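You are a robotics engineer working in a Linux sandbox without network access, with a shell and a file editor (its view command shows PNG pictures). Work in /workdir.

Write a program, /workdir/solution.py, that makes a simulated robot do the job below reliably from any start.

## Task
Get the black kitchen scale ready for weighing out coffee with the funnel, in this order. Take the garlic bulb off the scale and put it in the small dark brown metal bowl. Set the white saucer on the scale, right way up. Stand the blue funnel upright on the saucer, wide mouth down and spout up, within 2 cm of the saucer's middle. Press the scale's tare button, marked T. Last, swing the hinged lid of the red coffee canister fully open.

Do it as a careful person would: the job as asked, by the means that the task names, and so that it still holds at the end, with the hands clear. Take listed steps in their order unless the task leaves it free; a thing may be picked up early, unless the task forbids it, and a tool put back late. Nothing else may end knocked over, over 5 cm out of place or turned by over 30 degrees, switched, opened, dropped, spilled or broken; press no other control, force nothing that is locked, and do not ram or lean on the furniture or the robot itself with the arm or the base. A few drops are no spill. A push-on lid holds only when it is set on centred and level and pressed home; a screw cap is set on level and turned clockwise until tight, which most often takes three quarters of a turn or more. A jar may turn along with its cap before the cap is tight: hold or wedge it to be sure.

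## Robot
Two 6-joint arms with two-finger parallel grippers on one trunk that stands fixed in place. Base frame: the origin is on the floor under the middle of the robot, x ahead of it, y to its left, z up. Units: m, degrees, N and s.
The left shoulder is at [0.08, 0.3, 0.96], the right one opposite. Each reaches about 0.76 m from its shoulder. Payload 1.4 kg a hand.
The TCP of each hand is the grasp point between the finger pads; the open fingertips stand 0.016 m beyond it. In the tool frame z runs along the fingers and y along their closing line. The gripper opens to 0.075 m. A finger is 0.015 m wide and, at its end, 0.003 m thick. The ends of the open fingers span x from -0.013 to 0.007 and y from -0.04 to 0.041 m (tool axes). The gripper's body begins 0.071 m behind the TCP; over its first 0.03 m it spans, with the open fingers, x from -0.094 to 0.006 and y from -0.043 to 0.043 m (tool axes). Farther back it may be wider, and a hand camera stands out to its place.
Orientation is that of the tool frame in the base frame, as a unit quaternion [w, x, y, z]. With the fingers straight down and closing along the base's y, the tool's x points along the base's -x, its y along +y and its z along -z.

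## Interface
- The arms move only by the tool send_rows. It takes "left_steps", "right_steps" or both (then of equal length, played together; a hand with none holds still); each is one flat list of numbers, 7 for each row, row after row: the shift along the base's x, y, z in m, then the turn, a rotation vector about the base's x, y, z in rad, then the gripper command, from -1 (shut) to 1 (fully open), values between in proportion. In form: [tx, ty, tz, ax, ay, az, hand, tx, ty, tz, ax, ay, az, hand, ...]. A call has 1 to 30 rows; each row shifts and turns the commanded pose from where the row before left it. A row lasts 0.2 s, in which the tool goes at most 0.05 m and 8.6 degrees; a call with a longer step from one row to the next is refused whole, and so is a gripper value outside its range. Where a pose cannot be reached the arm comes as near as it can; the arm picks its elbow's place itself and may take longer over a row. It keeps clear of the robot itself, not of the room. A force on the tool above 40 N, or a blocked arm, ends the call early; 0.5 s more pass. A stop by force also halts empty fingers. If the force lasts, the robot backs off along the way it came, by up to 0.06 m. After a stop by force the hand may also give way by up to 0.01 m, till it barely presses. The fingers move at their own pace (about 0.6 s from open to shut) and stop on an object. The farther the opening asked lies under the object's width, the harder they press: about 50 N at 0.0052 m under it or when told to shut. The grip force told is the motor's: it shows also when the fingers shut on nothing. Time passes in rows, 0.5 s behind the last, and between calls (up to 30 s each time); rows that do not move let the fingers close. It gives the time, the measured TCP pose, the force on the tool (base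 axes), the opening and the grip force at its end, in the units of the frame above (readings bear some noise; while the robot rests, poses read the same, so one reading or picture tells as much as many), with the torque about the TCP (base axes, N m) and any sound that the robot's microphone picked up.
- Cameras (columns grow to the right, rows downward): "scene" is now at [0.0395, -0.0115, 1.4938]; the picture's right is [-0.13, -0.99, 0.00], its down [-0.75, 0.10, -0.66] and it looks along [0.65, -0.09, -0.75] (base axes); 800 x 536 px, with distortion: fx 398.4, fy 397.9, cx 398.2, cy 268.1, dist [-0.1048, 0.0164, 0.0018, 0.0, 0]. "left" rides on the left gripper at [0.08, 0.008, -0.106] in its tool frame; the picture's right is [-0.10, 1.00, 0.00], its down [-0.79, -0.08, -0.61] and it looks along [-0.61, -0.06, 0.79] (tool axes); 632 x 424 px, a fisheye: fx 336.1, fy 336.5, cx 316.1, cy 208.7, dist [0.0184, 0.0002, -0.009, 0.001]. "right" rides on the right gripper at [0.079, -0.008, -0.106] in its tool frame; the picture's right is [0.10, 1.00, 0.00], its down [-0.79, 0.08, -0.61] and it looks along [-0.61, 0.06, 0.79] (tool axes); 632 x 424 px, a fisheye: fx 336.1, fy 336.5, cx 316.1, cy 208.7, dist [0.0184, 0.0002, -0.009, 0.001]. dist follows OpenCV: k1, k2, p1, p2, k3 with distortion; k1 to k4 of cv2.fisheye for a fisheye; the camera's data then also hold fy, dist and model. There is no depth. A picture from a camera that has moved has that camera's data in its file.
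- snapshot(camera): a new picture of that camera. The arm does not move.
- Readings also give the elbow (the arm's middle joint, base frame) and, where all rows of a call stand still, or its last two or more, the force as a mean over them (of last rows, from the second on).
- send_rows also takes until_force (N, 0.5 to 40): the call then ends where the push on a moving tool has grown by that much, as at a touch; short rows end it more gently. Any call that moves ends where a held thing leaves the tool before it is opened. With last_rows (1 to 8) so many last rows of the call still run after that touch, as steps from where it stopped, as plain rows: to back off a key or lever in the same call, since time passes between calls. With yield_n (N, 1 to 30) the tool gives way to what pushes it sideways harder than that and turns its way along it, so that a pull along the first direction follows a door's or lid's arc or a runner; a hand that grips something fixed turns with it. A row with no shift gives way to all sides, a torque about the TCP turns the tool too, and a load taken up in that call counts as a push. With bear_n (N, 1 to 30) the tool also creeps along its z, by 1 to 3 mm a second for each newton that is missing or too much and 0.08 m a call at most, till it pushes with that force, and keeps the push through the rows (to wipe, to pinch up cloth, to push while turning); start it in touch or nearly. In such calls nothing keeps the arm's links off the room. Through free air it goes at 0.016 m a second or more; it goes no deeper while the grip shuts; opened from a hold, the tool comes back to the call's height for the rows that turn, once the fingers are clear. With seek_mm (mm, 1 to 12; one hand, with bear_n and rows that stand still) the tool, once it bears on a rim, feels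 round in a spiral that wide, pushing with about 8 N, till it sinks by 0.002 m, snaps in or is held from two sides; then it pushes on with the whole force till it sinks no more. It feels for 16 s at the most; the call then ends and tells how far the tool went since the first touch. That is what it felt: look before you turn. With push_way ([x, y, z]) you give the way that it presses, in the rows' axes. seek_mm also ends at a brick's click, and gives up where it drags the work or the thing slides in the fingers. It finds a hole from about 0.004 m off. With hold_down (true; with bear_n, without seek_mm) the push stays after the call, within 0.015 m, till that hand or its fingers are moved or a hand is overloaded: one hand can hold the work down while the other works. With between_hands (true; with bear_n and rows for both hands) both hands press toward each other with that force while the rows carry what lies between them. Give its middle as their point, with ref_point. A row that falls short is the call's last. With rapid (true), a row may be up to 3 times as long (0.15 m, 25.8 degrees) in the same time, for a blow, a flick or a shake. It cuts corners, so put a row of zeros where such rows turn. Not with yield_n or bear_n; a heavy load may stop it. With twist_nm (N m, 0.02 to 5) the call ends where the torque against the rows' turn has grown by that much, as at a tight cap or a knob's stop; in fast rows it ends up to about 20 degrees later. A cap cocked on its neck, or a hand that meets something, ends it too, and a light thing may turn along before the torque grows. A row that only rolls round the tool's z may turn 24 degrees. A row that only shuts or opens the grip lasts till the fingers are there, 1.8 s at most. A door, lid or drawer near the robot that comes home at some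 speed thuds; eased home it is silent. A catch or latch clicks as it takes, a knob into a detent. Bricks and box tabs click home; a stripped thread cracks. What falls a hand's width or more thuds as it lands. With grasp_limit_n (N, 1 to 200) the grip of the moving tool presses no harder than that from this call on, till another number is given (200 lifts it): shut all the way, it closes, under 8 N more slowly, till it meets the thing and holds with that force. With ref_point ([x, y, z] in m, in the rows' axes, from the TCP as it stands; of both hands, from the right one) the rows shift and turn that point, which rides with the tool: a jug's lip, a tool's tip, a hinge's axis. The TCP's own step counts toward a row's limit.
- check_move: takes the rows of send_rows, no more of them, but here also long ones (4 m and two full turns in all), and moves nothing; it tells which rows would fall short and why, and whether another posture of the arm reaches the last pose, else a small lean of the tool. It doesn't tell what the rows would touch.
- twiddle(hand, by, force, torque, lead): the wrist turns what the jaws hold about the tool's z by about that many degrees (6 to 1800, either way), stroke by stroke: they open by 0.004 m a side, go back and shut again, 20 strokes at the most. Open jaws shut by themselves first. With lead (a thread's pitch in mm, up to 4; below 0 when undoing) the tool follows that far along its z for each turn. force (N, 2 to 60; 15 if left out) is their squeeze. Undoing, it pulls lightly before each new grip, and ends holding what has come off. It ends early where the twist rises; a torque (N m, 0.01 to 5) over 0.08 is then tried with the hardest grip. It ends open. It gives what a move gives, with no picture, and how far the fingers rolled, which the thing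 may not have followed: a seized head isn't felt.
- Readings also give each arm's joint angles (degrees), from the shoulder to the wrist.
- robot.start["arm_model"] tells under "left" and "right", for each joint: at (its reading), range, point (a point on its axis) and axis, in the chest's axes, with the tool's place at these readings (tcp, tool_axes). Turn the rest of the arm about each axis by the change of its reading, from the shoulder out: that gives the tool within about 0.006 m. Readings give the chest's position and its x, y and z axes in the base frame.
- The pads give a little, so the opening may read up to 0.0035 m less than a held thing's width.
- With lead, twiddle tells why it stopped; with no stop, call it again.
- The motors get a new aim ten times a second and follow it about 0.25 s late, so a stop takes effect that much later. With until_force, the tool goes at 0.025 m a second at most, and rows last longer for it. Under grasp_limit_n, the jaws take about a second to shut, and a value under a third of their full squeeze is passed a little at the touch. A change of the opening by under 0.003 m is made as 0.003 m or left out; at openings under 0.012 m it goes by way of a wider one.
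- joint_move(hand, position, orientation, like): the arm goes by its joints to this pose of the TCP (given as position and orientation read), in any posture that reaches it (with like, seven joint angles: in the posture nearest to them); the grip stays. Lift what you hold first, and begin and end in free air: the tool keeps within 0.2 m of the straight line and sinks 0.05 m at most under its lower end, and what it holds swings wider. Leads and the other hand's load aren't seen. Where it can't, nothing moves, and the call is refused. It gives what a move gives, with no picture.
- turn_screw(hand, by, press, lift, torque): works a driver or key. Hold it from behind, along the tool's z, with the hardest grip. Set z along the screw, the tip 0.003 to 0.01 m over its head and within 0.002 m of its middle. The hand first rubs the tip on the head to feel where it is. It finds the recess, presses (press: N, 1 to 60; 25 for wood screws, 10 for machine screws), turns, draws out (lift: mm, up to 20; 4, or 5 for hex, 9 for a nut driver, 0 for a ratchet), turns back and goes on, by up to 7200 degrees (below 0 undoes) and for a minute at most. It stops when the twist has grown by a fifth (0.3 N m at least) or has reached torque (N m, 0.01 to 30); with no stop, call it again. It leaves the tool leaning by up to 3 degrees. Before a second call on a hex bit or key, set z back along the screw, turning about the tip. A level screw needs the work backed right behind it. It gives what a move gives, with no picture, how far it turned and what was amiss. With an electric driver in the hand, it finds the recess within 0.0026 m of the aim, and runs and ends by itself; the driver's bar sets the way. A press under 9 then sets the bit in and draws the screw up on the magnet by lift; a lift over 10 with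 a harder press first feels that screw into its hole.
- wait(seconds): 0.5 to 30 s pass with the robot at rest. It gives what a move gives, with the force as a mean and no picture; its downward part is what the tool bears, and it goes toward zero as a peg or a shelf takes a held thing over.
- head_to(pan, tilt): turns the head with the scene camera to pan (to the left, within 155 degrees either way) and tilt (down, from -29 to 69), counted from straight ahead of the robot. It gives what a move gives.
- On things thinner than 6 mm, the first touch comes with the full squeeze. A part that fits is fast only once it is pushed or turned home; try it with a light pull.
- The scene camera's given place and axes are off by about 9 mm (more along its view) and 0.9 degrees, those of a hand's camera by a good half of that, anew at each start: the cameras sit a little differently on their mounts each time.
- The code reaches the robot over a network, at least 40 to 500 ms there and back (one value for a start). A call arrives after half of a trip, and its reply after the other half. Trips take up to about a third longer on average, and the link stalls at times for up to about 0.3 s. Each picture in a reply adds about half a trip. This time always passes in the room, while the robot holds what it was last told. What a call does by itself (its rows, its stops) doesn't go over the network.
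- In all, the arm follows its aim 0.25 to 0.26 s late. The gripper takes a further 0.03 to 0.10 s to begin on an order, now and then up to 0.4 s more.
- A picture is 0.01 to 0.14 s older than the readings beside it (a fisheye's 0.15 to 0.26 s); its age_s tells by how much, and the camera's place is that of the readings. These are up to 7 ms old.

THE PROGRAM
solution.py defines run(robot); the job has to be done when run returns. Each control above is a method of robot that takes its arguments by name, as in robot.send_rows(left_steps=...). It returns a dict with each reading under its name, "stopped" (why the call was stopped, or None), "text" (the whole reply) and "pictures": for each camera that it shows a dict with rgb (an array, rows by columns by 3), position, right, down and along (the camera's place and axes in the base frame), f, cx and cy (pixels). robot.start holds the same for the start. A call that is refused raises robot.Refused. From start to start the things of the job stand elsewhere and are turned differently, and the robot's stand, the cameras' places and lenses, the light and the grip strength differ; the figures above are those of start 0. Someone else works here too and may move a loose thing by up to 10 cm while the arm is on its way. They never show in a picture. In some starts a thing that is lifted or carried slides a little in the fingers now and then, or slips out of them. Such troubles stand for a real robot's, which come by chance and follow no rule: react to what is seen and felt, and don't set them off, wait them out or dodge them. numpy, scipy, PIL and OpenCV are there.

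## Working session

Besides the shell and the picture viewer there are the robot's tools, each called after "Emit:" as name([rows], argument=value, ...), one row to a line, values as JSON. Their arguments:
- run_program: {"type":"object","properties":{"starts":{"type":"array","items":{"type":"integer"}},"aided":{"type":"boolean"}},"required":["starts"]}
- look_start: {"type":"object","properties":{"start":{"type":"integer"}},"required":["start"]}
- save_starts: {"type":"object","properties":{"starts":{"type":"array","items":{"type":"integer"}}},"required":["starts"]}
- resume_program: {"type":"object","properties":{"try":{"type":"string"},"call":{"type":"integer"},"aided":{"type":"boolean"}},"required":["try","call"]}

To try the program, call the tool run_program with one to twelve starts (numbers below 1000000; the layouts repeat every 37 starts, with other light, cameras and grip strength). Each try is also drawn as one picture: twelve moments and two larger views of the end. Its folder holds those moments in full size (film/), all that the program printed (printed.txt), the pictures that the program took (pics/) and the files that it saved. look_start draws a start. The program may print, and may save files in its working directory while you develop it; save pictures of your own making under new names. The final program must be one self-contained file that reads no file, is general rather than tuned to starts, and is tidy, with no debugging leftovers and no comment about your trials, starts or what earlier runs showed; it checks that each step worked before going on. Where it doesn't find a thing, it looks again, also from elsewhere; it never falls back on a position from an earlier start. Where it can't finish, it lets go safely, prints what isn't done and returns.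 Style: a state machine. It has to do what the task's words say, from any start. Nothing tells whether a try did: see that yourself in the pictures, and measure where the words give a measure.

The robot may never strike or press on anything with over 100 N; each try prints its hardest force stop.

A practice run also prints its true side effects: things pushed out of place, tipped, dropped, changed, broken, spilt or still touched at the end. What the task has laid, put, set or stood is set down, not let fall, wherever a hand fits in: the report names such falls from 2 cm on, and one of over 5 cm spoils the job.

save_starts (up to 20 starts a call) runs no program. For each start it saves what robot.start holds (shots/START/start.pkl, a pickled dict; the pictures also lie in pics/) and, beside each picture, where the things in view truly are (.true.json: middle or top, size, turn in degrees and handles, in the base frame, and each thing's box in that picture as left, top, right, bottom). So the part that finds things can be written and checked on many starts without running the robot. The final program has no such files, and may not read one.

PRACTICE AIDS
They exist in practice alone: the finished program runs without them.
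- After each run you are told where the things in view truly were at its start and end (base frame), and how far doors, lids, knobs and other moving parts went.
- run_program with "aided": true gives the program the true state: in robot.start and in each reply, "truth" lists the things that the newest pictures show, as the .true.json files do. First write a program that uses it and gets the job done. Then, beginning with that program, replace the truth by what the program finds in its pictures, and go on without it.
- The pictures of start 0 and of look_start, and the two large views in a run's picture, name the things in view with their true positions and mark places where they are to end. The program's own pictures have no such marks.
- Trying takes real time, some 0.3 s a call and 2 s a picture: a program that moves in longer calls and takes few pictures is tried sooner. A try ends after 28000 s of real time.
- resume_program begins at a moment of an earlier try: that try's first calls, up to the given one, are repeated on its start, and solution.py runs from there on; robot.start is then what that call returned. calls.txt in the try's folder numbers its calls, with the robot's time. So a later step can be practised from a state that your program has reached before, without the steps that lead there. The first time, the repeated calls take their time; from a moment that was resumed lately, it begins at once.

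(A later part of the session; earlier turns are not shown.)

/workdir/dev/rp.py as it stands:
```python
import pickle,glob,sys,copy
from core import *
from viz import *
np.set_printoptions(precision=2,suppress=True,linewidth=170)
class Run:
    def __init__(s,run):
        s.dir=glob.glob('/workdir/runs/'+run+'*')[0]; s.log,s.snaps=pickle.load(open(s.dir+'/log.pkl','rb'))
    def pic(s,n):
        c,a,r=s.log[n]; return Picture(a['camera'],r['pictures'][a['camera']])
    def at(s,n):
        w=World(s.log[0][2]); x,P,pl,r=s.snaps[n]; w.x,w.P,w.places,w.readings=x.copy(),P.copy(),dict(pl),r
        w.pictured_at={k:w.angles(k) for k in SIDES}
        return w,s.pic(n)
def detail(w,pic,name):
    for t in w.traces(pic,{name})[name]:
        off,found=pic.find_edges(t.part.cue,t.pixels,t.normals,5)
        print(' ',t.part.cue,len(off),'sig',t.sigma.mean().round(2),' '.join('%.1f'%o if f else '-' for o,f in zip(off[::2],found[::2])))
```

```bash
cd /workdir/dev && python3 - <<'E'
from rp import *
import glob,os
for d in sorted(glob.glob('/workdir/runs/02[4-8]*')+glob.glob('/workdir/runs/031*')):
    if not os.path.exists(d+'/log.pkl'): continue
    log,_=pickle.load(open(d+'/log.pkl','rb'))
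    keys=set()
    for n,(c,a,r) in enumerate(log[1:],1):
        for k in r:
            if k not in log[0][2] and k not in('truth','stopped','text','pictures','heard') and 'allow a turn' not in k:
                if 'reach' in k or k not in keys: 
                    keys.add(k)
                    if 'mean' not in k: print(os.path.basename(d),n,k[:70],':',str(r[k])[:110])
E
grep -B7 -A10 "no free way" ../runs/031_start30/debug.txt | sed 's/ can+([^ ]* [^ ]* [^ ]*//; s/ sau+([^)]*)//; s/ sca+([^)]*)//; s/ lid+[^ ]*//' | cut -c1-130
```

```text
024_start15 5 taken : 
024_start19 7 taken : 
024_start19 330 right hand out of reach, approached as far as the arm can : row 9 (row 9: the arm is stretched; short by 0.003 m and 0.0 degrees)
024_start19 332 stopped in row 2 (right hand) : the held thing left the tool; the commanded pose is now the measured one
024_start19 357 stopped in row 2 (left hand) : the held thing left the tool; the commanded pose is now the measured one
024_start22 7 taken : 
024_start23 5 taken : 
024_start23 289 left hand out of reach, approached as far as the arm can : row 5 (row 5: joint 4 at its end (1 is at the shoulder); short by 0.01 m and 1.0 degrees)
024_start29 5 taken : 
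024_start29 48 left hand out of reach, approached as far as the arm can : row 5 (row 5: the arm can't take that pose from this posture; short by 0.005 m and 0.0 degrees)
024_start3 5 taken : 
024_start7 7 taken : 
024_start8 5 taken : 
025_start42 5 taken : 
025_start43 5 taken : 
025_start43 145 right hand out of reach, approached as far as the arm can : row 1 (row 1: the arm can't take that pose from this posture; short by 0.0 m and 4.0 degrees)
025_start46 5 taken : 
025_start47 5 taken : 
025_start48 7 taken : 
025_start49 7 taken : 
025_start50 5 taken : 
025_start51 5 taken : 
025_start56 5 taken : 
025_start71 7 taken : 
026_start1 5 taken : 
026_start1 33 right hand out of reach, approached as far as the arm can : row 2 (row 2: the arm is stretched; short by 0.006 m and 0.0 degrees)
026_start4 5 taken : 
026_start5 5 taken : 
026_start6 5 taken : 
026_start6 156 stopped in row 4 (left hand) : the held thing left the tool; the commanded pose is now the measured one
026_start9 5 taken : 
027_start16 5 taken : 
027_start16 182 stopped in row 10 (left hand) : the held thing left the tool; the commanded pose is now the measured one
027_start17 5 taken : 
027_start18 7 taken : 
027_start20 5 taken : 
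027_start21 5 taken : 
027_start24 7 taken : 
027_start25 5 taken : 
027_start26 7 taken : 
027_start26 36 stopped in row 4 (right hand) : the held thing left the tool; the commanded pose is now the measured one
027_start27 5 taken : 
027_start27 80 stopped in row 10 (right hand) : the held thing left the tool; the commanded pose is now the measured one
027_start27 113 stopped in row 7 (left hand) : the held thing left the tool; the commanded pose is now the measured one
027_start28 7 taken : 
028_start28 7 taken : 
028_start30 5 taken : 
028_start30 73 stops so far : 1, the hardest at 40 N
028_start30 73 stopped in row 4 (left hand) : the force on the tool passed its limit at 40 N (the readings are from after the stop); the commanded pose is n
028_start31 5 taken : 
028_start31 32 stopped in row 2 (right hand) : the held thing left the tool; the commanded pose is now the measured one
028_start32 5 taken : 
028_start32 141 stops so far : 1, the hardest at 40 N
028_start32 141 stopped in row 6 (right hand) : the force on the tool passed its limit at 40 N (the readings are from after the stop); the commanded pose is n
028_start33 5 taken : 
028_start35 5 taken : 
028_start35 41 stopped in row 4 (right hand) : the held thing left the tool; the commanded pose is now the measured one
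028_start36 5 taken : 
028_start4 5 taken : 
028_start4 82 stopped in row 8 (left hand) : the held thing left the tool; the commanded pose is now the measured one
031_start103 5 taken : 
031_start109 5 taken : 
031_start109 27 stopped in row 5 (right hand) : the held thing left the tool; the commanded pose is now the measured one
031_start109 103 stopped in row 5 (left hand) : the held thing left the tool; the commanded pose is now the measured one
031_start115 5 taken : 
031_start125 5 taken : 
031_start125 66 right hand out of reach, approached as far as the arm can : row 4 (row 4: the arm can't take that pose from this posture; short by 0.007 m and 0.0 degrees)
031_start125 248 right hand out of reach, approached as far as the arm can : row 1 (row 1: the arm would meet the robot's body; short by 0.004 m and 0.0 degrees)
031_start133 5 taken : 
031_start30 5 taken : 
031_start30 62 right hand out of reach, approached as far as the arm can : row 7 (row 7: joint 4 at its end (1 is at the shoulder); short by 0.004 m and 0.0 degrees)
031_start30 90 stopped in row 5 (left hand) : the held thing left the tool; the commanded pose is now the measured one
031_start31 5 taken : 
031_start31 31 stopped in row 4 (right hand) : the held thing left the tool; the commanded pose is now the measured one
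031_start32 5 taken : 
 #153 t212 r -> (624 -211 997) h9 t60 r0  err [-0.  0. -2.] 0.4deg lead [-1.  2.  3.] w49.6
 #154 t213 r -> (624 -211 997) h9 t60 r0  err [-0. -0. -3.] 0.3deg lead [-0.  2.  5.] w49.6
 #155 t214 r -> (624 -211 997) h9 t60 r0  err [-0. -0. -2.] 0.3deg lead [0. 3. 7.] w49.6
 #156 grip 0.075 0.1 0.0168 15.2
 #158 look right  fun+(1 -1 -0) bowX(1 -3 1) 
 #159 t221 r -> (624 -211 1026) h9 t60 r0  err [ -1.  -1. -11.] 1.3deg lead [ 1.  4. 17.] w16.8
 #161 look right  can+ fun+(-0 -3 0) bow+(1 -2 2)L0/2 
Setback: the right arm has no free way.
 #163 t228 r -> (624 -211 1026) h9 t60 r0 via1 err [3. 1. 1.] 0.6deg lead [-2.  3. 15.] w16.8
 #166 look scene  can+ fun+(-0 0 2) bow+(1 -2 1) 
 #167 look right  can+ fun+(1 -1 2) bow+(1 -2 1) 
 #168 t238 r -> (600 -3 1050) h29 t59 r1 via2 err [-0. -1. -4.] 0.5deg lead [-2.  4. 20.] w16.5
 #170 look right  funX(-0 -0 3) 
 #171 look scene  fun+(-2 -1 2) 
 #172 look right  fun+(-2 -1 -1) 
 #173 t242 r -> (601 -2 1043) h29 t60 r1  err [0. 1. 4.] 0.6deg lead [-2.  4. 15.] w16.5
 #174 t243 r -> (601 -2 1043) h29 t60 r1  err [-0. -0.  2.] 0.5deg lead [-1.  4. 13.] w16.5
 #175 t244 r -> (601 -2 1043) h29 t60 r1  err [-2. -0.  4.] 0.3deg lead [0. 4. 9.] w16.5
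```

```bash
cd /workdir && for x in 024_start23:289 024_start29:48 025_start43:145 026_start1:33 031_start30:62; do r=${x%%:*}; n=${x##*:}; echo "-- $x"; grep -v " look " runs/$r/debug.txt | grep -B2 -A2 "^ #$n t" | cut -c1-110; done
```

```text
-- 024_start23:289
 #287 t419 l -> (524 266 1035) h-68 t46 r-0  err [ 1.  3. -3.] 1.2deg lead [  8. -17.  18.] w23.7
 #288 grip 0.0459 0.1 0.0736 32.5
 #289 t422 l -> (499 305 1090) h-68 t47 r2  err [ 18. -26. -30.] 1.0deg lead [-16.  26.  29.] w45.9
 #291 search_lid True 0.2s  lid+23/25
 #292 grip 0.0459 0.1 0.0751 0.0
-- 024_start29:48
 #46 t77 l -> (550 13 939) h-30 t35 r-0  err [-1. -1.  1.] 0.5deg lead [ 2. -2. 12.] w45.7
 #47 grip 0.0578 0.1 0.075 0.1
 #48 t80 l -> (550 12 1010) h-30 t35 r-0  err [  1.   0. -10.] 1.3deg lead [-1. -0. 10.] w57.8
 #51 t85 l -> (230 300 1050) h0 t22 r0 via1 err [  3.  -1. -14.] 0.9deg lead [-3.  1. 13.] w57.8
 #52 grip 0.0747 0.0 0.075 0.0
-- 025_start43:145
-- 026_start1:33
 #29 t49 r -> (639 -37 939) h24 t47 r0  err [ 0. -0. -2.] 0.1deg lead [-0. -1. -5.] w75.1
 #30 grip 0.0751 0.1 0.0464 15.5
 #33 t56 r -> (639 -37 967) h24 t47 r-0  err [ -4.  -2. -33.] 2.3deg lead [ 4.  2. 28.] w46.4
== DROP garlic 9 19 (599 -191 993) h12 t34 r2
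 #38 t68 r -> (504 -322 1005) h-3 t22 r0 via1 err [ 95. 131.  -7.] 18.1deg lead [0. 0. 0.] w0.0
-- 031_start30:62
 #60 t86 r -> (545 -153 944) h17 t22 r0  err [-0. -1. -0.] 0.2deg lead [ 2.  2. 11.] w45.6
 #61 grip 0.075 0.1 0.0575 0.1
 #62 t89 r -> (545 -154 1015) h16 t23 r-0  err [-3. -1. -1.] 0.8deg lead [3. 1. 1.] w57.5
 #65 t94 r -> (230 -300 1050) h0 t22 r0 via1 err [ 1. -3. -3.] 0.6deg lead [-1.  3.  3.] w57.5
 #66 grip 0.075 0.1 0.0746 0.0
```

```bash
cd /workdir && ls && ls src dev runs | head -150 && wc -l src/*.py && cat dev/build.sh && cat solution.py
```

```text
dev
pics
runs
shots
solution.py
src
src_old
start0
summ.py
dev:
__pycache__
after.txt
before.txt
build.sh
cam.py
core.py
dbg.sh
devjob.py
exp_all1.py
fit.py
kin.py
loc.pkl
loc2.pkl
mm.py
mo.py
mont.py
rec13.pkl
resume.txt
rp.py
sol_dev.py
sol_drop.py
sol_rel.py
sub.py
sum.sh
t1.py
t10.py
t11.py
t12.py
t13.py
t14.py
t15.py
t16.py
t17.py
t18.py
t19.py
t2.py
t20.py
t21.py
t22.py
t23.py
t24.py
t25.py
t26.py
t27.py
t27b.py
t28.py
t29.py
t3.py
t30.py
t31.py
t32.py
t4.py
t40.py
t41.py
t42.py
t43.py
t44.py
t5.py
t6.py
t7.py
t8.py
t9.py
tune.py
viz.py
w0.pkl
xlib.py

runs:
003_start0
004_start0
004_start1
004_start4
005_start0
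005_start1
006_start0
007_start0
008_start1
009_start1
010_start1
011_start1
012_start2
012_start38
012_start7
013_start7
014_start7
015_start2
016_start2
017_start2
018_start1
018_start19
018_start3
018_start38
018_start7
019_start16
020_start16
020_start20
020_start8
021_start1
022_start1
023_start0
023_start2
023_start7
024_start15
024_start19
024_start22
024_start23
024_start29
024_start3
024_start7
024_start8
025_start42
025_start43
025_start46
025_start47
025_start48
025_start49
025_start50
025_start51
025_start56
025_start71
026_start1
026_start4
026_start5
026_start6
026_start9
027_start16
027_start17
027_start18
027_start20
027_start21
027_start24
027_start25
027_start26
027_start27
027_start28
028_start28
028_start30
028_start31
028_start32
028_start33
028_start35
028_start36
028_start4
029_start31
030_start31
031_start103
031_start109
031_start115
031_start125
  280 src/p1_geometry.py
  163 src/p2_camera.py
  390 src/p3_world.py
  182 src/p4_motion.py
  647 src/p5_job.py
 1662 total
cat /workdir/src/p[0-9]_*.py > /workdir/dev/core.py
import sys; sys.path.insert(0,'/workdir/dev')
from devjob import *
def run(robot):
    play(lambda: DevJob(robot))
```

```bash
cd /workdir && cat src/p4_motion.py
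```

```text
# ---------------------------------------------------------------- moving

PRECISION = 0.0017


class Setback(Exception):
    """Something did not go as planned; the state machine looks again and goes on from there."""


def between(start, goal, shift, angle):
    """Poses from `start` to `goal`, each at most this shift and angle from the one before."""
    step = start.step_to(goal)
    n = int(max(np.linalg.norm(step[:3]) / shift, np.linalg.norm(step[3:]) / angle)) + 1
    return [start.stepped(step * k / n) for k in range(1, n + 1)]


class Arm:
    """Plans and makes one arm's moves. All poses are true poses of the tool."""

    def __init__(self, side, world, call):
        self.side, self.world, self.call = side, world, call
        self.chain = world.chains[side]
        self.opening = min(world.opening(side), FULL_OPENING)
        self.commanded = world.told_tool(side)
        self.way_out = None

    @property
    def tool(self):
        return self.world.tool(self.side)

    def heading_to(self, point, roll=0.0):
        """The heading at which the wrist is straight when the tool is at this point."""
        x, y = (point - self.chain.points[0])[:2]
        offset = np.linalg.norm(np.cross(self.chain.tool.p - self.chain.points[5],
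                                         self.chain.axes[5]))
        return np.arctan2(y, x) - np.arcsin(np.clip(offset * np.sin(roll) / np.hypot(x, y), -1, 1))

    def posture(self, pose, near, leeway):
        """Joint angles for a pose, or None. With `leeway` 1 they leave room for corrections."""
        if near is None:
            x, y = (pose.p - self.chain.points[0])[:2]
            roll = -roll_of(pose.R) if tilt_of(pose.R) > 8 * DEG else 0.0
            near = np.array([-np.arctan2(y, x), 0.3, 1.9, 0.0, np.pi / 2, roll])
        _, angles, miss = self.world.command_for(self.side, pose, near)
        _, _, elbow, pitch, yaw, _ = angles / DEG
        easy = (10 + 19 * leeway < elbow < 172 - 9 * leeway and abs(pitch) < 88 - 6 * leeway
                and abs(yaw - 90) < 75 - 20 * leeway)
        return angles if miss < 0.001 and easy else None

    def clearance(self, poses, opening, spare=(), near=None, leeway=0):
        """How far the arm and what it holds keep off the counter and the things at each of the
        poses. None if one of them is out of reach."""
        world, held = self.world, self.world.held_by(self.side)
        bodies = [(parts, pose) for _, parts, pose in world.hand(self.side, opening)]
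        if held and held not in spare:
            bodies.append((SHAPES[held], self.tool.inverse() @ world.pose(held)))
        skin = np.vstack([pose(part.skin) for parts, pose in bodies for part in parts
                          if isinstance(part, Solid)])
        obstacles = [(SHAPES[name], world.pose(name)) for name in world.places
                     if WHOLE.get(name, name) not in (held, *spare)]
        gaps = []
        for pose in poses:
            near = self.posture(pose, near, leeway)
            if near is None:
                return None
            forearm = self.chain.frames(near)[2](self.chain.links[2].skin)
            points = np.vstack([pose(skin), forearm])
            gaps.append(min([points[:, 2].min() - COUNTER]
                            + [part.gap(place.local(points)) for parts, place in obstacles
                               for part in parts if isinstance(part, Solid)]))
        return np.array(gaps)

    def fits(self, poses, opening, spare=(), margin=0.002, leeway=1):
        gaps = self.clearance(poses, opening, spare, leeway=leeway)
        return gaps is not None and gaps.min() > margin

    def route(self, goal, margin):
        """The shortest of some detours to a pose that keeps clear of everything."""
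        start = self.tool
        back = [unit((self.chain.points[0] - pose.p) * [1, 1, 0]) for pose in (start, goal)]
        middle = start.stepped(start.step_to(goal) / 2)
        across = unit(np.cross(goal.p - start.p, UP))
        ways = []
        for up in (0.0, 0.02, 0.04, 0.07, 0.11, 0.16):
            ways += [[middle.shifted(up * UP + aside * across)]
                     for aside in (0.0, 0.03, -0.03, 0.06, -0.06)]
            ways += [[start.shifted(up * UP + away * back[0]),
                      goal.shifted(up * UP + away * back[1])] for away in (0.0, 0.05, 0.1)]

        def cost(way):
            corners = np.array([pose.p for pose in (start, *way, goal)])
            return np.linalg.norm(np.diff(corners, axis=0), axis=1).sum() + corners[:, 2].max()

        best, best_way = -np.inf, None
        for way in sorted(ways, key=cost):
            corners = [start, *way, goal]
            poses = [pose for a, b in zip(corners, corners[1:])
                     for pose in between(a, b, 0.025, 10 * DEG)]
            gaps = self.clearance(poses, self.opening, near=self.world.angles(self.side))
            if gaps is None:
                continue
            to_end = np.array([min(np.linalg.norm(pose.p - end.p) for end in (start, goal))
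                               for pose in poses])
            spare = (gaps - np.minimum(margin, 0.25 * to_end)).min()
            if spare > 0:
                return corners[1:]
            if spare > best:
                best, best_way = spare, corners[1:]
        if best < -0.7 * margin:
            raise Setback(f"the {self.side} arm has no free way")
        return best_way

    def send(self, steps, **options):
        """Play steps of the commanded pose, with the opening last asked for."""
        grip = 2 * self.opening / FULL_OPENING - 1
        for first in range(0, len(steps), 30):
            rows = steps[first:first + 30]
            flat = [float(number) for step in rows for number in (*step, grip)]
            reply = self.call("send_rows", **{self.side + "_steps": flat}, **options)
            if reply["stopped"]:
                self.commanded = self.world.told_tool(self.side)
                raise Setback(f"the {self.side} arm was stopped: {reply['stopped']}")
            for step in rows:
                self.commanded = self.commanded.stepped(step)
        return reply

    def glide(self, *goals, pace=0.03, relax=False):
        """Go through poses in straight lines. The command keeps its lead over the soft arm,
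        which makes up for friction and load; with `relax` it gives that lead up."""
        at = self.commanded if relax else self.world.told_tool(self.side)
        angles, steps = self.world.angles(self.side), []
        for goal in goals:
            told, angles, _ = self.world.command_for(self.side, goal, angles)
            for pose in between(at, told, pace, 7 * DEG):
                steps.append(at.step_to(pose))
                at = pose
        return self.send(steps + [np.zeros(6)])

    def lead(self):
        return self.commanded.p - self.world.told_tool(self.side).p

    def miss(self, goal):
        step = self.tool.step_to(goal)
        return max(np.linalg.norm(step[:3]), 0.06 * np.linalg.norm(step[3:]))

    def settle(self, goal, tolerance=PRECISION, pace=0.01):
        """Go to a pose and correct what the joints' friction leaves over."""
        for _ in range(4):
            if self.miss(goal) < tolerance or np.linalg.norm(self.lead()) > 0.025:
                break
            self.glide(goal, pace=pace)

    def travel(self, goal, pace=0.03, margin=0.015):
        self.glide(*self.route(goal, margin), pace=pace, relax=not self.world.held_by(self.side))

    def ease(self):
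        """Stop pushing."""
        if np.linalg.norm(self.lead()) > 0.012:
            self.glide(self.tool, pace=0.01, relax=True)

    def withdraw(self, shift=None):
        """Back out of where the fingers have reached in."""
        shift, self.way_out = self.way_out if shift is None else shift, None
        if shift is not None:
            self.glide(self.tool.shifted(shift), pace=0.01, relax=True)

    def grip(self, opening, force=200):
        self.opening = float(np.clip(opening, 0, FULL_OPENING))
        self.send([np.zeros(6)] * 2, grasp_limit_n=force)

    def park(self):
        foot = self.chain.points[0]
        rest = Pose([foot[0] + 0.17, foot[1], COUNTER + 0.15], attitude(0, 22 * DEG))
        tool = self.tool
        if tool.p[2] < COUNTER:
            self.glide(Pose([*tool.p[:2] - [0.01, 0], COUNTER + 0.09], tool.R), rest)
        elif self.miss(rest) > 0.03:
            self.travel(rest)
        if self.opening < FULL_OPENING:
            self.grip(FULL_OPENING)
```

```bash
cd /workdir && sed -n 1,340p src/p5_job.py
```

```text
# ---------------------------------------------------------------- planning

SWINGS = np.array([0, 10, -10, 20, -20, 32, -32, 45, -45, 60, -60, 75, -75]) * DEG


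def garlic_grasp(R):
    return Pose(0.015 * UP - R @ [0.0, 0.0, 0.007], R)


def funnel_grasp(R):
    return Pose(0.099 * UP - R @ [-0.003, 0.0, 0.002], R)


def saucer_grasp(R):
    """One finger over the saucer's rim and one under it."""
    lower_tip = R @ [0.0, -np.sign(R[2, 1]) * (GRIPS["saucer"].opening / 2 + 0.003), 0.016]
    return Pose(-0.054 * level(R[:, 2]) + 0.0035 * UP - lower_tip, R)


def canister_grasp(R):
    """The canister is as wide as the hand opens: the fingertips go just to its middle."""
    return Pose(0.046 * UP - R @ UPPER_TIP, R)


def tab_grasp(R, angle=0.0):
    """The lid's tab pinched by its sides, in the canister's axes."""
    tab = HINGE + turn([0, angle, 0]) @ [-0.087, 0.0, 0.0]
    return Pose(tab - 0.005 * UP - R @ UPPER_TIP, R)


class Grip(collections.namedtuple(
        "Grip", "sides grasp tilts rolls slope opening widths force pivots")):
    """How a thing is taken. `widths` bound the opening of a hand that holds it, and `pivots`
    tells how freely it can turn about the tool's axes."""

    def back(self, R):
        """The direction from which the hand comes, and in which it backs off."""
        return unit(-R[:, 2] * [1, 1, self.slope])


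GRIPS = {
    "garlic": Grip(("right", "left"), garlic_grasp, (25, 30, 35, 40, 44, 47, 50, 53, 56, 17, 9),
                   (0,), 1, opening=FULL_OPENING, widths=(0.025, 0.06), force=14, pivots=0),
    "saucer": Grip(("left", "right"), saucer_grasp, (58, 53, 48), (90, -90), 0.6,
                   opening=0.03, widths=(0.001, 0.012), force=40, pivots=1),
    "funnel": Grip(("right", "left"), funnel_grasp, (45, 50, 55, 60, 65, 70, 75, 82, 89), (0,), 1,
                   opening=0.05, widths=(0.008, 0.022), force=14, pivots=1),
    "canister": Grip(SIDES, canister_grasp, (63, 67, 58), (0,), 0.22,
                     opening=FULL_OPENING, widths=(0.07, 0.08), force=40, pivots=(0.1, 1, 0.1)),
    "lid": Grip(("left",), tab_grasp, (46, 52, 58), (0,), 1,
                opening=0.046, widths=(0.018, 0.028), force=50, pivots=0),
}
# The headings, counted from the tab's line, at which the canister seats between the fingers.
CANISTER_HEADINGS = {"left": 22.5 * DEG, "right": 112.5 * DEG}

# Where each thing is set down. Garlic that only the left arm reaches is first drawn nearer.
# The hand stops at `hover` over the spot; `reserve` is kept in reach for a thing that slides.
Errand = collections.namedtuple("Errand", "name support spot hover reserve", defaults=[0])
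ERRANDS = {
    "garlic": [Errand("garlic", "bowl", 0.014 * UP, hover=0.065),
               Errand("garlic", "scale", PAN + [-0.035, -0.04, 0.001], hover=0.02)],
    "saucer": [Errand("saucer", "scale", PAN - 0.001 * UP, hover=0.02)],
    "funnel": [Errand("funnel", "saucer", SAUCER_WELL * UP, hover=0.02, reserve=0.04)],
}


def needed(plan, complaint):
    if plan is None:
        raise Setback(complaint)
    return plan


class Planner:
    """Chooses hands and attitudes that are in reach and keep clear of the things."""

    def __init__(self, world, arms):
        self.world, self.arms = world, arms

    @staticmethod
    def attitudes(arm, point, tilts, rolls=(0,)):
        """Tool attitudes for working at a point, the most comfortable first."""
        ranks = itertools.product(range(len(SWINGS)), range(len(tilts)), range(len(rolls)))
        for i, j, k in sorted(ranks, key=lambda rank: np.dot(rank, [1.1, 1, 0.5])):
            roll = rolls[k] * DEG
            yield attitude(arm.heading_to(point, roll) + SWINGS[i], tilts[j] * DEG, roll)

    def target(self, errand):
        return self.world.pose(errand.support)(errand.spot)

    def setting(self, errand, held, R):
        """The tool's pose at which the thing, held as given, just rests on its target."""
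        thing, part = Pose(R=R) @ held, SHAPES[errand.name][0]
        middle = thing(part.middle) if errand.name == "garlic" else thing.p
        return Pose(self.target(errand) - np.r_[middle[:2], thing(part.points)[:, 2].min()], R)

    def setting_attitude(self, arm, errand, held, R, opening, height, leeway):
        """An attitude for setting down from a height, as level as can be, what is held so;
        or None."""
        target, spare = self.target(errand), [errand.name]
        if errand.support == "bowl":
            options = self.attitudes(arm, target, (22, 27, 32, 37))
            spare.append("bowl")
        else:
            righting = np.cross((R @ held.R)[:, 2], UP)
            levelled = [turn(share * righting) @ R for share in (1, 0.6, 0.3, 0)]
            options = (turn((arm.heading_to(target, roll_of(S)) + swing - heading_of(S)) * UP) @ S
                       for S in levelled for swing in SWINGS)
        for option in options:
            pose = self.setting(errand, held, option)
            if arm.fits([pose, pose.shifted(height * UP)], opening, spare, 0.003 * leeway, leeway):
                return option
        return None

    def errand(self, name):
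        """An errand for a thing, the arm that does it and its grasp of the thing; or None."""
        grip, thing = GRIPS[name], self.world.pose(name)
        for leeway, errand, side in itertools.product((1, 0.3), ERRANDS[name], grip.sides):
            arm, height = self.arms[side], errand.hover + leeway * errand.reserve
            if errand.support == "bowl" and apart(self.target(errand), arm.chain.points[0]) > 0.63:
                continue
            for R in self.attitudes(arm, thing.p, grip.tilts, grip.rolls):
                grasp = grip.grasp(R)
                pose = thing @ grasp
                poses = [pose, pose.shifted(0.03 * UP), pose.shifted(0.07 * grip.back(R))]
                if arm.fits(poses, grip.opening, [name], leeway=leeway) and self.setting_attitude(
                        arm, errand, grasp.inverse(), R, 0.015, height, leeway) is not None:
                    return errand, arm, grasp
        return None

    def canister_hold(self, side, name, *places, leeway=0.3):
        """A grasp of the canister, or of its lid, that works at all these places; or None."""
        grip = GRIPS[name]
        heading = CANISTER_HEADINGS[side] if name == "canister" else 0.0
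        for tilt in grip.tilts:
            grasp = grip.grasp(attitude(heading, tilt * DEG))
            ways = [[pose, pose.shifted(0.07 * grip.back(pose.R))]
                    for pose in (place @ grasp for place in places)]
            if all(self.arms[side].fits(way, grip.opening, ["canister"], 0.005 + 0.003 * leeway,
                                        leeway) for way in ways):
                return grasp
        return None

    def both_reach(self, place, leeway=0.3):
        return all(self.canister_hold(side, name, place, leeway=leeway)
                   for side, name in (("right", "canister"), ("left", "lid")))

    def meeting_place(self):
        """A place beside the scale where both hands can work on the canister; or None."""
        scale, now = self.world.pose("scale"), self.world.pose("canister")
        for x, yaw in itertools.product((-0.09, -0.105, -0.12), (-50, -60, -40)):
            place = Pose(scale([x, 0.16, 0.0]), turn(yaw * DEG * UP))
            if self.both_reach(place, 1) and self.canister_hold("left", "canister", now, place):
                return place
        return None


# ---------------------------------------------------------------- looking

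class Watch:
    """Makes all calls to the robot, keeps the readings and looks for the things."""

    VIEWS = (("scene", 0, 50), ("scene", 22, 48), ("scene", -22, 48), ("left",), ("right",))

    def __init__(self, robot, world):
        self.robot, self.world = robot, world
        self.at_rest, self.doubted = True, {}
        self.garlic_in_bowl, self.display_is_zero = False, None

    def call(self, control, **arguments):
        try:
            reply = getattr(self.robot, control)(**arguments)
        except self.robot.Refused as refusal:
            raise Setback(f"{control} was refused: {refusal}") from refusal
        self.world.readings = {**self.world.readings, **reply}
        self.at_rest = control in ("wait", "snapshot")
        return reply

    def picture(self, camera):
        if not self.at_rest:
            self.call("wait", seconds=0.5)
        return Picture(camera, self.call("snapshot", camera=camera)["pictures"][camera])

    def study(self, picture):
        """Learn from a picture, and find the lid anew if it is not at its angle. The scene
        camera cannot tell a shut lid from one that is ajar."""
        verdict = self.world.observe(picture)
        if verdict.get("canister") and verdict.get("lid") is False and (
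                picture.camera in SIDES or self.world.lid_angle() > 60 * DEG):
            verdict["lid"] = self.world.search_lid(picture)
        return verdict

    def look(self, camera):
        return self.study(self.picture(camera))

    def confirm(self, camera, name):
        """Look again, and give up the move if a thing has gone from its place. Where the same
        place was doubted before and the thing was then found there, it counts as in place."""
        picture = self.picture(camera)
        first = self.study(picture)[name]
        if first is False:
            self.world.loosen(name, spread([0.004, 0.004, 0], 0))
            first = self.world.observe(picture, {name})[name] is True
        second = first or self.look("scene")[name]
        place = self.world.pose(name).p
        again = np.linalg.norm(place - self.doubted.get(name, np.inf)) < 0.008
        if not second and False in (first, second) and not again:
            self.doubted[name] = place
            raise Setback(f"the {name} is not where it was")

    def follow(self, side, name):
        """Find a held thing between the fingers, where it may have slid."""
        picture = self.picture(side)
        for shift, degrees in ((0.002, 3), (0.006, 8), (0.012, 15)):
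            self.world.loosen(name, spread(shift, np.multiply(degrees, GRIPS[name].pivots)))
            if self.world.observe(picture)[name] is not False:
                return
        self.look("scene")

    def find_canister(self, side, places):
        """Try the canister at these places in turn. It is left at the first if none fits."""
        picture, doubt = self.picture(side), spread([0.007, 0.007, 0.001], [0.3, 0.3, 4])
        for place in places:
            self.world.put("canister", place, doubt)
            if self.study(picture)["canister"]:
                return
        self.world.put("canister", places[0], doubt)

    def look_into_bowl(self, picture):
        """The bowl is dark inside, so the garlic shows in it as a pale patch."""
        colours = self.world.colours(picture, "bowl", BOWL_MOUTH)
        if colours is not None:
            red, green, blue = colours.T
            if np.mean((green > 80) & (blue > 0.75 * red)) > 0.035:
                self.garlic_in_bowl = True
                self.world.drop("garlic")

    def read_display(self, picture):
        """Its text is centred, so blank ends mean a weight of one digit."""
        colours = self.world.colours(picture, "scale", DISPLAY_LINE)
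        if colours is not None:
            line = colours[:, 1].reshape(4, -1).mean(0)
            self.display_is_zero = min(*line[:3], *line[-3:]) > 0.8 * colours[:, 1].max()

    def survey(self, held):
        """Find all things but the held one, in view after view. Gives those not found."""
        world, self.display_is_zero = self.world, None
        wanted = [name for name in THINGS if name != held]
        lost = {name for name in wanted if name not in world.places}
        for camera, *head in self.VIEWS:
            if head:
                self.call("head_to", pan=head[0], tilt=head[1])
            picture = self.picture(camera)
            verdict = self.study(picture)
            lost |= {name for name in wanted if verdict.get(name) is False}
            for name in list(wanted):
                if name == "garlic" and not verdict.get(name) and "bowl" not in wanted:
                    self.look_into_bowl(picture)
                if (verdict.get(name) or name == "garlic" and self.garlic_in_bowl
                        or name in lost and world.search(picture, name)):
                    wanted.remove(name)
            if "canister" in world.places and "lid" not in world.places:
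                world.put_lid(0.0, 0)
            if "scale" not in wanted and head and self.display_is_zero is None:
                self.read_display(picture)
            if not wanted and verdict.get("lid") is not False:
                break
        return [name for name in wanted if name in lost]


# ---------------------------------------------------------------- the job

class Job:
    """The state machine. Each state is a method that returns the next state.

    survey -> the first step that is not done -> survey ... -> finish
    A setback in any state leads through recover back to survey.
    """

    MISHAPS_PER_HOLD, TRIES_PER_STEP, SETBACKS = 2, 8, 20

    def __init__(self, robot):
        self.world = World(robot.start)
        self.watch = Watch(robot, self.world)
        self.arms = {side: Arm(side, self.world, self.watch.call) for side in SIDES}
        self.planner = Planner(self.world, self.arms)
        self.steps = [
            ("the garlic in the bowl", lambda: self.watch.garlic_in_bowl,
             functools.partial(self.pick, "garlic")),
            ("the saucer on the scale", lambda: self.rests("saucer", 0.02, 5),
             functools.partial(self.pick, "saucer")),
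            ("the funnel on the saucer", self.funnel_stands,
             functools.partial(self.pick, "funnel")),
            ("the scale tared", self.tared, self.tare),
            ("the lid's catch undone", self.unlatched, self.unlatch),
            ("the canister back in its place", self.canister_at_home, self.return_canister),
            ("the lid fully open", self.lid_open, self.swing_lid),
        ]
        self.undone, self.tries = self.steps, collections.Counter()
        self.errand = self.carrier = self.taken_at = self.canister_home = None
        self.clicked, self.mishaps = False, 0

    def run(self):
        state, setbacks = self.survey, 0
        while state:
            try:
                state = state()
            except Setback as setback:
                print(f"Setback: {setback}.")
                setbacks += 1
                state = self.recover if setbacks <= self.SETBACKS else self.finish

    # ---- what holds

    def holds(self, arm, name):
        low, high = GRIPS[name].widths
        return arm.opening == 0 and low < self.world.opening(arm.side) < high

    def rests(self, name, within, degrees):
        pose, target = self.world.pose(name), self.planner.target(ERRANDS[name][0])
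        return apart(pose.p, target) < within and pose.lean() < degrees * DEG

    def funnel_stands(self):
        """Judged more strictly just after it is set down than from the taring on."""
        return self.rests("funnel", 0.013, 10) if self.clicked else self.rests("funnel", 0.009, 7)

    def tared(self):
        return self.clicked and self.watch.display_is_zero in (True, None)

    def unlatched(self):
        return self.world.lid_angle() > 14 * DEG

    def lid_open(self):
        return self.world.lid_angle() > LID_OPEN - 4 * DEG

    def around_canister(self, arm):
        if "canister" not in self.world.places or self.world.opening(arm.side) < 0.07:
            return False
        tip = self.world.pose("canister").local(arm.tool(UPPER_TIP))
```

```bash
cd /workdir && sed -n 340,650p src/p5_job.py
```

```text
        tip = self.world.pose("canister").local(arm.tool(UPPER_TIP))
        return np.hypot(*tip[:2]) < 0.02 and tip[2] < HINGE[2]

    def canister_at_home(self):
        now = self.world.pose("canister")
        step = now.step_to(self.canister_home or now)
        return np.linalg.norm(step[:3]) < 0.025 and np.linalg.norm(step[3:]) < 15 * DEG

    # ---- parts of steps

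    def reach(self, arm, name, goal, back, opening, stops=(0.075, 0.05, 0.025, 0, 0)):
        """Come up to `goal()`, a pose at a thing, with a look and a correction at each stop."""
        self.watch.look(arm.side)
        arm.opening = opening
        arm.travel(goal().shifted(stops[0] * back))
        for distance in stops[1:]:
            self.watch.confirm(arm.side, name)
            arm.way_out = (stops[0] - distance) * back
            arm.settle(goal().shifted(distance * back), PRECISION + 0.1 * (distance - stops[-1]))

    def close_on(self, arm, name, force=None):
        arm.grip(0, force or GRIPS[name].force)
        if not self.holds(arm, name):
            raise Setback(f"the {arm.side} hand has missed the {name}")

    def let_go(self, arm, name):
        """Open the hand where the thing has come to rest, and back off."""
        world, grip, R = self.world, GRIPS[name], arm.tool.R
        rest = Pose(world.pose(name).p)
        rest.p[2] = world.ground(name, rest.p).max()
        arm.grip(world.opening(arm.side) + 0.012)
        world.put(name, rest, spread([0.005, 0.005, 0.002], [2, 2, 0]))
        self.carrier = None
        if name == "garlic":
            arm.way_out = 0.07 * UP
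        else:
            arm.opening, arm.way_out = grip.opening, 0.06 * grip.back(R)
            arm.glide(rest @ grip.grasp(R), pace=0.004, relax=True)
        arm.withdraw()

    def clasp_canister(self, arm, *later_places):
        """Slide the open fingers on until the canister gives way, then close, gently first."""
        world = self.world
        grasp = needed(self.planner.canister_hold(arm.side, "canister", world.pose("canister"),
                                                  *later_places),
                       f"the {arm.side} arm cannot take the canister")

        def goal():
            return world.pose("canister") @ grasp

        back = GRIPS["canister"].back(goal().R)
        world.loosen("canister", spread([0.002, 0.002, 0], [0, 0, 3]))
        self.reach(arm, "canister", goal, back, FULL_OPENING, (0.08, 0.06, 0.022, 0.021))
        self.canister_home = self.canister_home or world.pose("canister").shifted(0)
        arm.way_out = 0.075 * back
        arm.glide(goal().shifted(-0.004 * level(back)), pace=0.003)
        world.loosen("canister", spread([0.008, 0.008, 0], [0, 0, 5]))
        self.close_on(arm, "canister", force=6)
        self.close_on(arm, "canister")
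        self.watch.look(arm.side)

    def slide_off_canister(self, arm):
        """The canister can jam in the open hand and come along with it. Then it is pushed back,
        and the hand rocks as it backs off again."""
        world, R = self.world, arm.tool.R
        rest, back = world.pose("canister").shifted(0), GRIPS["canister"].back(R)
        heading, tilt = heading_of(R), min(tilt_of(R), 67 * DEG)
        for rock in np.array([0, 4, 7]) * DEG:
            attitudes = [attitude(heading + rock * np.cos(k * np.pi), tilt, rock * np.sin(k) / 2)
                         for k in range(10)]
            arm.glide(*[canister_grasp(S).shifted(rest.p + 0.004 * k * back)
                        for k, S in enumerate(attitudes, 1)], pace=0.005, relax=True)
            self.watch.find_canister(arm.side, [rest.shifted(dragged * level(back))
                                                for dragged in (0.0, 0.02, 0.04)])
            if not self.around_canister(arm):
                return
        raise Setback(f"the canister is jammed in the {arm.side} hand")

    def release_canister(self, arm):
        world = self.world
        if world.held_by(arm.side):
            self.watch.follow(arm.side, "canister")
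            now = world.pose("canister")
            rest = Pose([*now.p[:2], COUNTER], turn(now.yaw() * UP))
            world.put("canister", rest, spread([0.004, 0.004, 0.001], [0.3, 0.3, 3]))
            if self.holds(arm, "canister"):
                arm.settle(rest.shifted(-0.001 * UP) @ now.inverse() @ arm.tool, pace=0.005)
        around = self.around_canister(arm)
        arm.grip(FULL_OPENING)
        if around:
            self.slide_off_canister(arm)
        arm.withdraw(0.04 * GRIPS["canister"].back(arm.tool.R) + 0.01 * UP)
        world.loosen("canister", spread([0.004, 0.004, 0], [0, 0, 2]))
        self.watch.look(arm.side)

    def carry_canister(self, place):
        world, arm = self.world, self.arms["left"]
        self.clasp_canister(arm, place)
        world.put("canister", arm.tool.inverse() @ world.pose("canister"), spread(0.002, 2), "left")

        def over_place(height):
            return place.shifted(height * UP) @ world.pose("canister").inverse() @ arm.tool

        arm.travel(over_place(0.008), pace=0.012, margin=0.006)
        self.watch.follow(arm.side, "canister")
        if self.holds(arm, "canister"):
            arm.settle(over_place(0.003), tolerance=0.003, pace=0.006)
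        self.release_canister(arm)

    def pull_apart(self, lifter, holder):
        """Lift the tab and press the canister down, harder step by step, till the lid comes."""
        pinch, hold = lifter.tool, holder.tool
        for _ in range(16):
            for _ in range(3):
                if holder.lead()[2] > -lifter.lead()[2] - 0.025:
                    holder.glide(hold.shifted(-0.012 * UP), pace=0.005)
            lifter.glide(Pose([*pinch.p[:2], lifter.tool.p[2] + 0.01], pinch.R), pace=0.004)
            if (lifter.tool.p - pinch.p - holder.tool.p + hold.p)[2] > 0.026:
                return
        raise Setback("the lid's catch does not give")

    # ---- the states

    def survey(self):
        for arm in self.arms.values():
            if arm is self.carrier:
                arm.travel(self.taken_at, pace=0.02)
            else:
                arm.park()
        missing = self.watch.survey(self.errand.name if self.carrier else None)
        if missing:
            raise Setback("not found: " + ", ".join(missing))
        if self.carrier:
            self.mishaps += 1
            return self.set_down if self.mishaps <= self.MISHAPS_PER_HOLD else self.put_back
        self.undone = list(itertools.dropwhile(lambda step: step[1](), self.steps))
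        if not self.undone:
            return self.finish
        words, _, state = self.undone[0]
        self.tries[words] += 1
        return state if self.tries[words] <= self.TRIES_PER_STEP else self.finish

    def pick(self, name):
        world, grip = self.world, GRIPS[name]
        self.errand, arm, grasp = needed(self.planner.errand(name), f"no arm can take the {name}")
        self.clicked, self.mishaps = False, 0
        self.reach(arm, name, lambda: world.pose(name) @ grasp, grip.back(grasp.R), grip.opening)
        held = arm.tool.inverse() @ world.pose(name)
        self.close_on(arm, name)
        world.put(name, held, spread(0.003, 4 * grip.pivots), arm.side)
        self.carrier, self.taken_at = arm, arm.tool.shifted(0.03 * UP)
        self.watch.follow(arm.side, name)
        arm.glide(self.taken_at, pace=0.01)
        return self.set_down

    def set_down(self):
        world, planner, arm, errand = self.world, self.planner, self.carrier, self.errand
        name = errand.name

        def over_target(height):
            self.watch.follow(arm.side, name)
            if not self.holds(arm, name):
                raise Setback(f"the {name} has slipped out")
            held = arm.tool.inverse() @ world.pose(name)
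            R = planner.setting_attitude(arm, errand, held, arm.tool.R,
                                         world.opening(arm.side) + 0.012, height, leeway=0)
            pose = planner.setting(errand, held, needed(R, f"the {name} cannot be set down"))
            return pose.shifted(height * UP)

        arm.travel(over_target(errand.hover), pace=0.02)
        self.watch.confirm(arm.side, errand.support)
        arm.settle(over_target(errand.hover / 2))
        arm.settle(over_target(0), pace=0.006)
        self.let_go(arm, name)
        picture = self.watch.picture(arm.side)
        if errand.support == "bowl":
            self.watch.look_into_bowl(picture)
        world.observe(picture)
        return self.survey

    def put_back(self):
        """Set the held thing down where it was taken, so that it can be taken anew."""
        world, arm, name = self.world, self.carrier, self.errand.name
        arm.travel(self.taken_at, pace=0.02)
        self.watch.follow(arm.side, name)
        thing = world.pose(name)
        height = thing(SHAPES[name][0].points)[:, 2].min() - world.ground(name, thing.p).max()
        arm.settle(arm.tool.shifted(-height * UP), pace=0.006)
        self.let_go(arm, name)
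        return self.survey

    def tare(self):
        world, arm = self.world, self.arms["right"]

        def on_button(R):
            return Pose(world.pose("scale")(TARE) - R @ LOWER_TIP, R)

        options = self.planner.attitudes(arm, world.pose("scale")(TARE), (25, 30, 35, 40, 45))
        R = needed(next((R for R in options if arm.fits(
            [on_button(R).shifted(z * UP) for z in (0.004, 0.04)], 0)), None),
            "the tare button is out of reach")
        self.reach(arm, "scale", lambda: on_button(R), UP, 0, (0.05, 0.015, 0.003))
        pressed = on_button(R).shifted(-0.007 * UP)
        self.clicked = False
        for push in range(12):
            self.clicked |= "click" in str(arm.glide(pressed, pace=0.004).get("heard"))
            if self.clicked and push >= 3:
                break
        arm.withdraw()
        return self.survey

    def unlatch(self):
        """The catch is stronger than the canister is heavy, so one hand holds the canister down
        while the other lifts the tab. First the canister is brought to where both reach it."""
        world, left, right = self.world, self.arms["left"], self.arms["right"]
        now, grip = world.pose("canister"), GRIPS["lid"]
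        if not self.planner.both_reach(now):
            self.carry_canister(needed(self.planner.meeting_place(),
                                       "there is no place where both hands reach the canister"))
            return self.survey
        R = self.planner.canister_hold("left", "lid", now).R

        def at_tab(angle=None):
            return world.pose("canister") @ tab_grasp(R, angle or world.lid_angle())

        self.clasp_canister(right)
        self.reach(left, "canister", at_tab, grip.back(at_tab().R), grip.opening)
        self.close_on(left, "lid")
        self.pull_apart(left, right)
        left.glide(at_tab(32 * DEG), pace=0.01, relax=True)
        right.ease()
        left.settle(at_tab(32 * DEG), tolerance=0.005)
        left.grip(grip.opening)
        left.withdraw()
        world.put_lid(24 * DEG, 5)
        self.watch.look("left")
        self.release_canister(right)
        return self.survey

    def return_canister(self):
        self.carry_canister(self.canister_home)
        return self.survey

    def swing_lid(self):
        """Closed fingers go under the lid and push it round its hinge to the stop."""
        world, arm = self.world, self.arms["left"]
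        start, end = min(world.lid_angle(), 90 * DEG) - 4 * DEG, LID_OPEN + 5 * DEG

        def under_lid(R, angle):
            point = HINGE + turn([0, angle, 0]) @ [-0.068, 0.0, -0.006]
            return Pose(world.pose("canister")(point) - R @ FINGERTIP, R)

        options = self.planner.attitudes(arm, world.pose("lid").p, (85, 80, 75, 70), (90, -90))
        R = needed(next((R for R in options if arm.fits(
            [under_lid(R, start).shifted(-0.09 * level(R[:, 2])), under_lid(R, start),
             under_lid(R, end)], 0, ["canister"])), None),
            "the lid is out of reach")
        back = -level(R[:, 2])
        self.reach(arm, "canister", lambda: under_lid(R, start), back, 0, (0.09, 0.045, 0))
        for angle in np.linspace(start, end, int((end - start) / (10 * DEG)) + 2)[1:]:
            arm.glide(under_lid(R, angle), pace=0.006)
        arm.withdraw()
        world.put_lid(LID_OPEN, 5)
        self.watch.look(arm.side)
        return self.survey

    def recover(self):
        """Free the hands, but keep what is still held well."""
        world = self.world
        self.watch.call("wait", seconds=1)
        for arm in self.arms.values():
            name = world.held_by(arm.side)
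            if name == "canister" or self.around_canister(arm):
                self.release_canister(arm)
            elif name and self.holds(arm, name):
                continue
            elif name:
                foot = world.pose(name).p
                foot[2] = world.ground(name, foot).mean()
                world.put(name, Pose(foot), spread([0.02, 0.02, 0.005], [5, 5, 0]))
                self.carrier, arm.way_out = None, 0.06 * GRIPS[name].back(arm.tool.R)
            arm.ease()
            if arm.opening == 0 and world.opening(arm.side) > 0.001:
                arm.grip(world.opening(arm.side) + 0.02)
            arm.withdraw()
        return self.survey

    def finish(self):
        """End with empty hands, clear of everything, and tell what is left undone."""
        if self.undone:
            with contextlib.suppress(Setback):
                if self.carrier:
                    self.put_back()
            with contextlib.suppress(Setback):
                self.recover()
                if self.canister_home and not self.canister_at_home():
                    self.return_canister()
            with contextlib.suppress(Setback):
                self.recover()
                for arm in self.arms.values():
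                    arm.park()
            print("Not done: " + "; ".join(words for words, _, _ in self.undone) + ".")
        else:
            print("The scale is ready and the canister is open.")


def run(robot):
    Job(robot).run()
```

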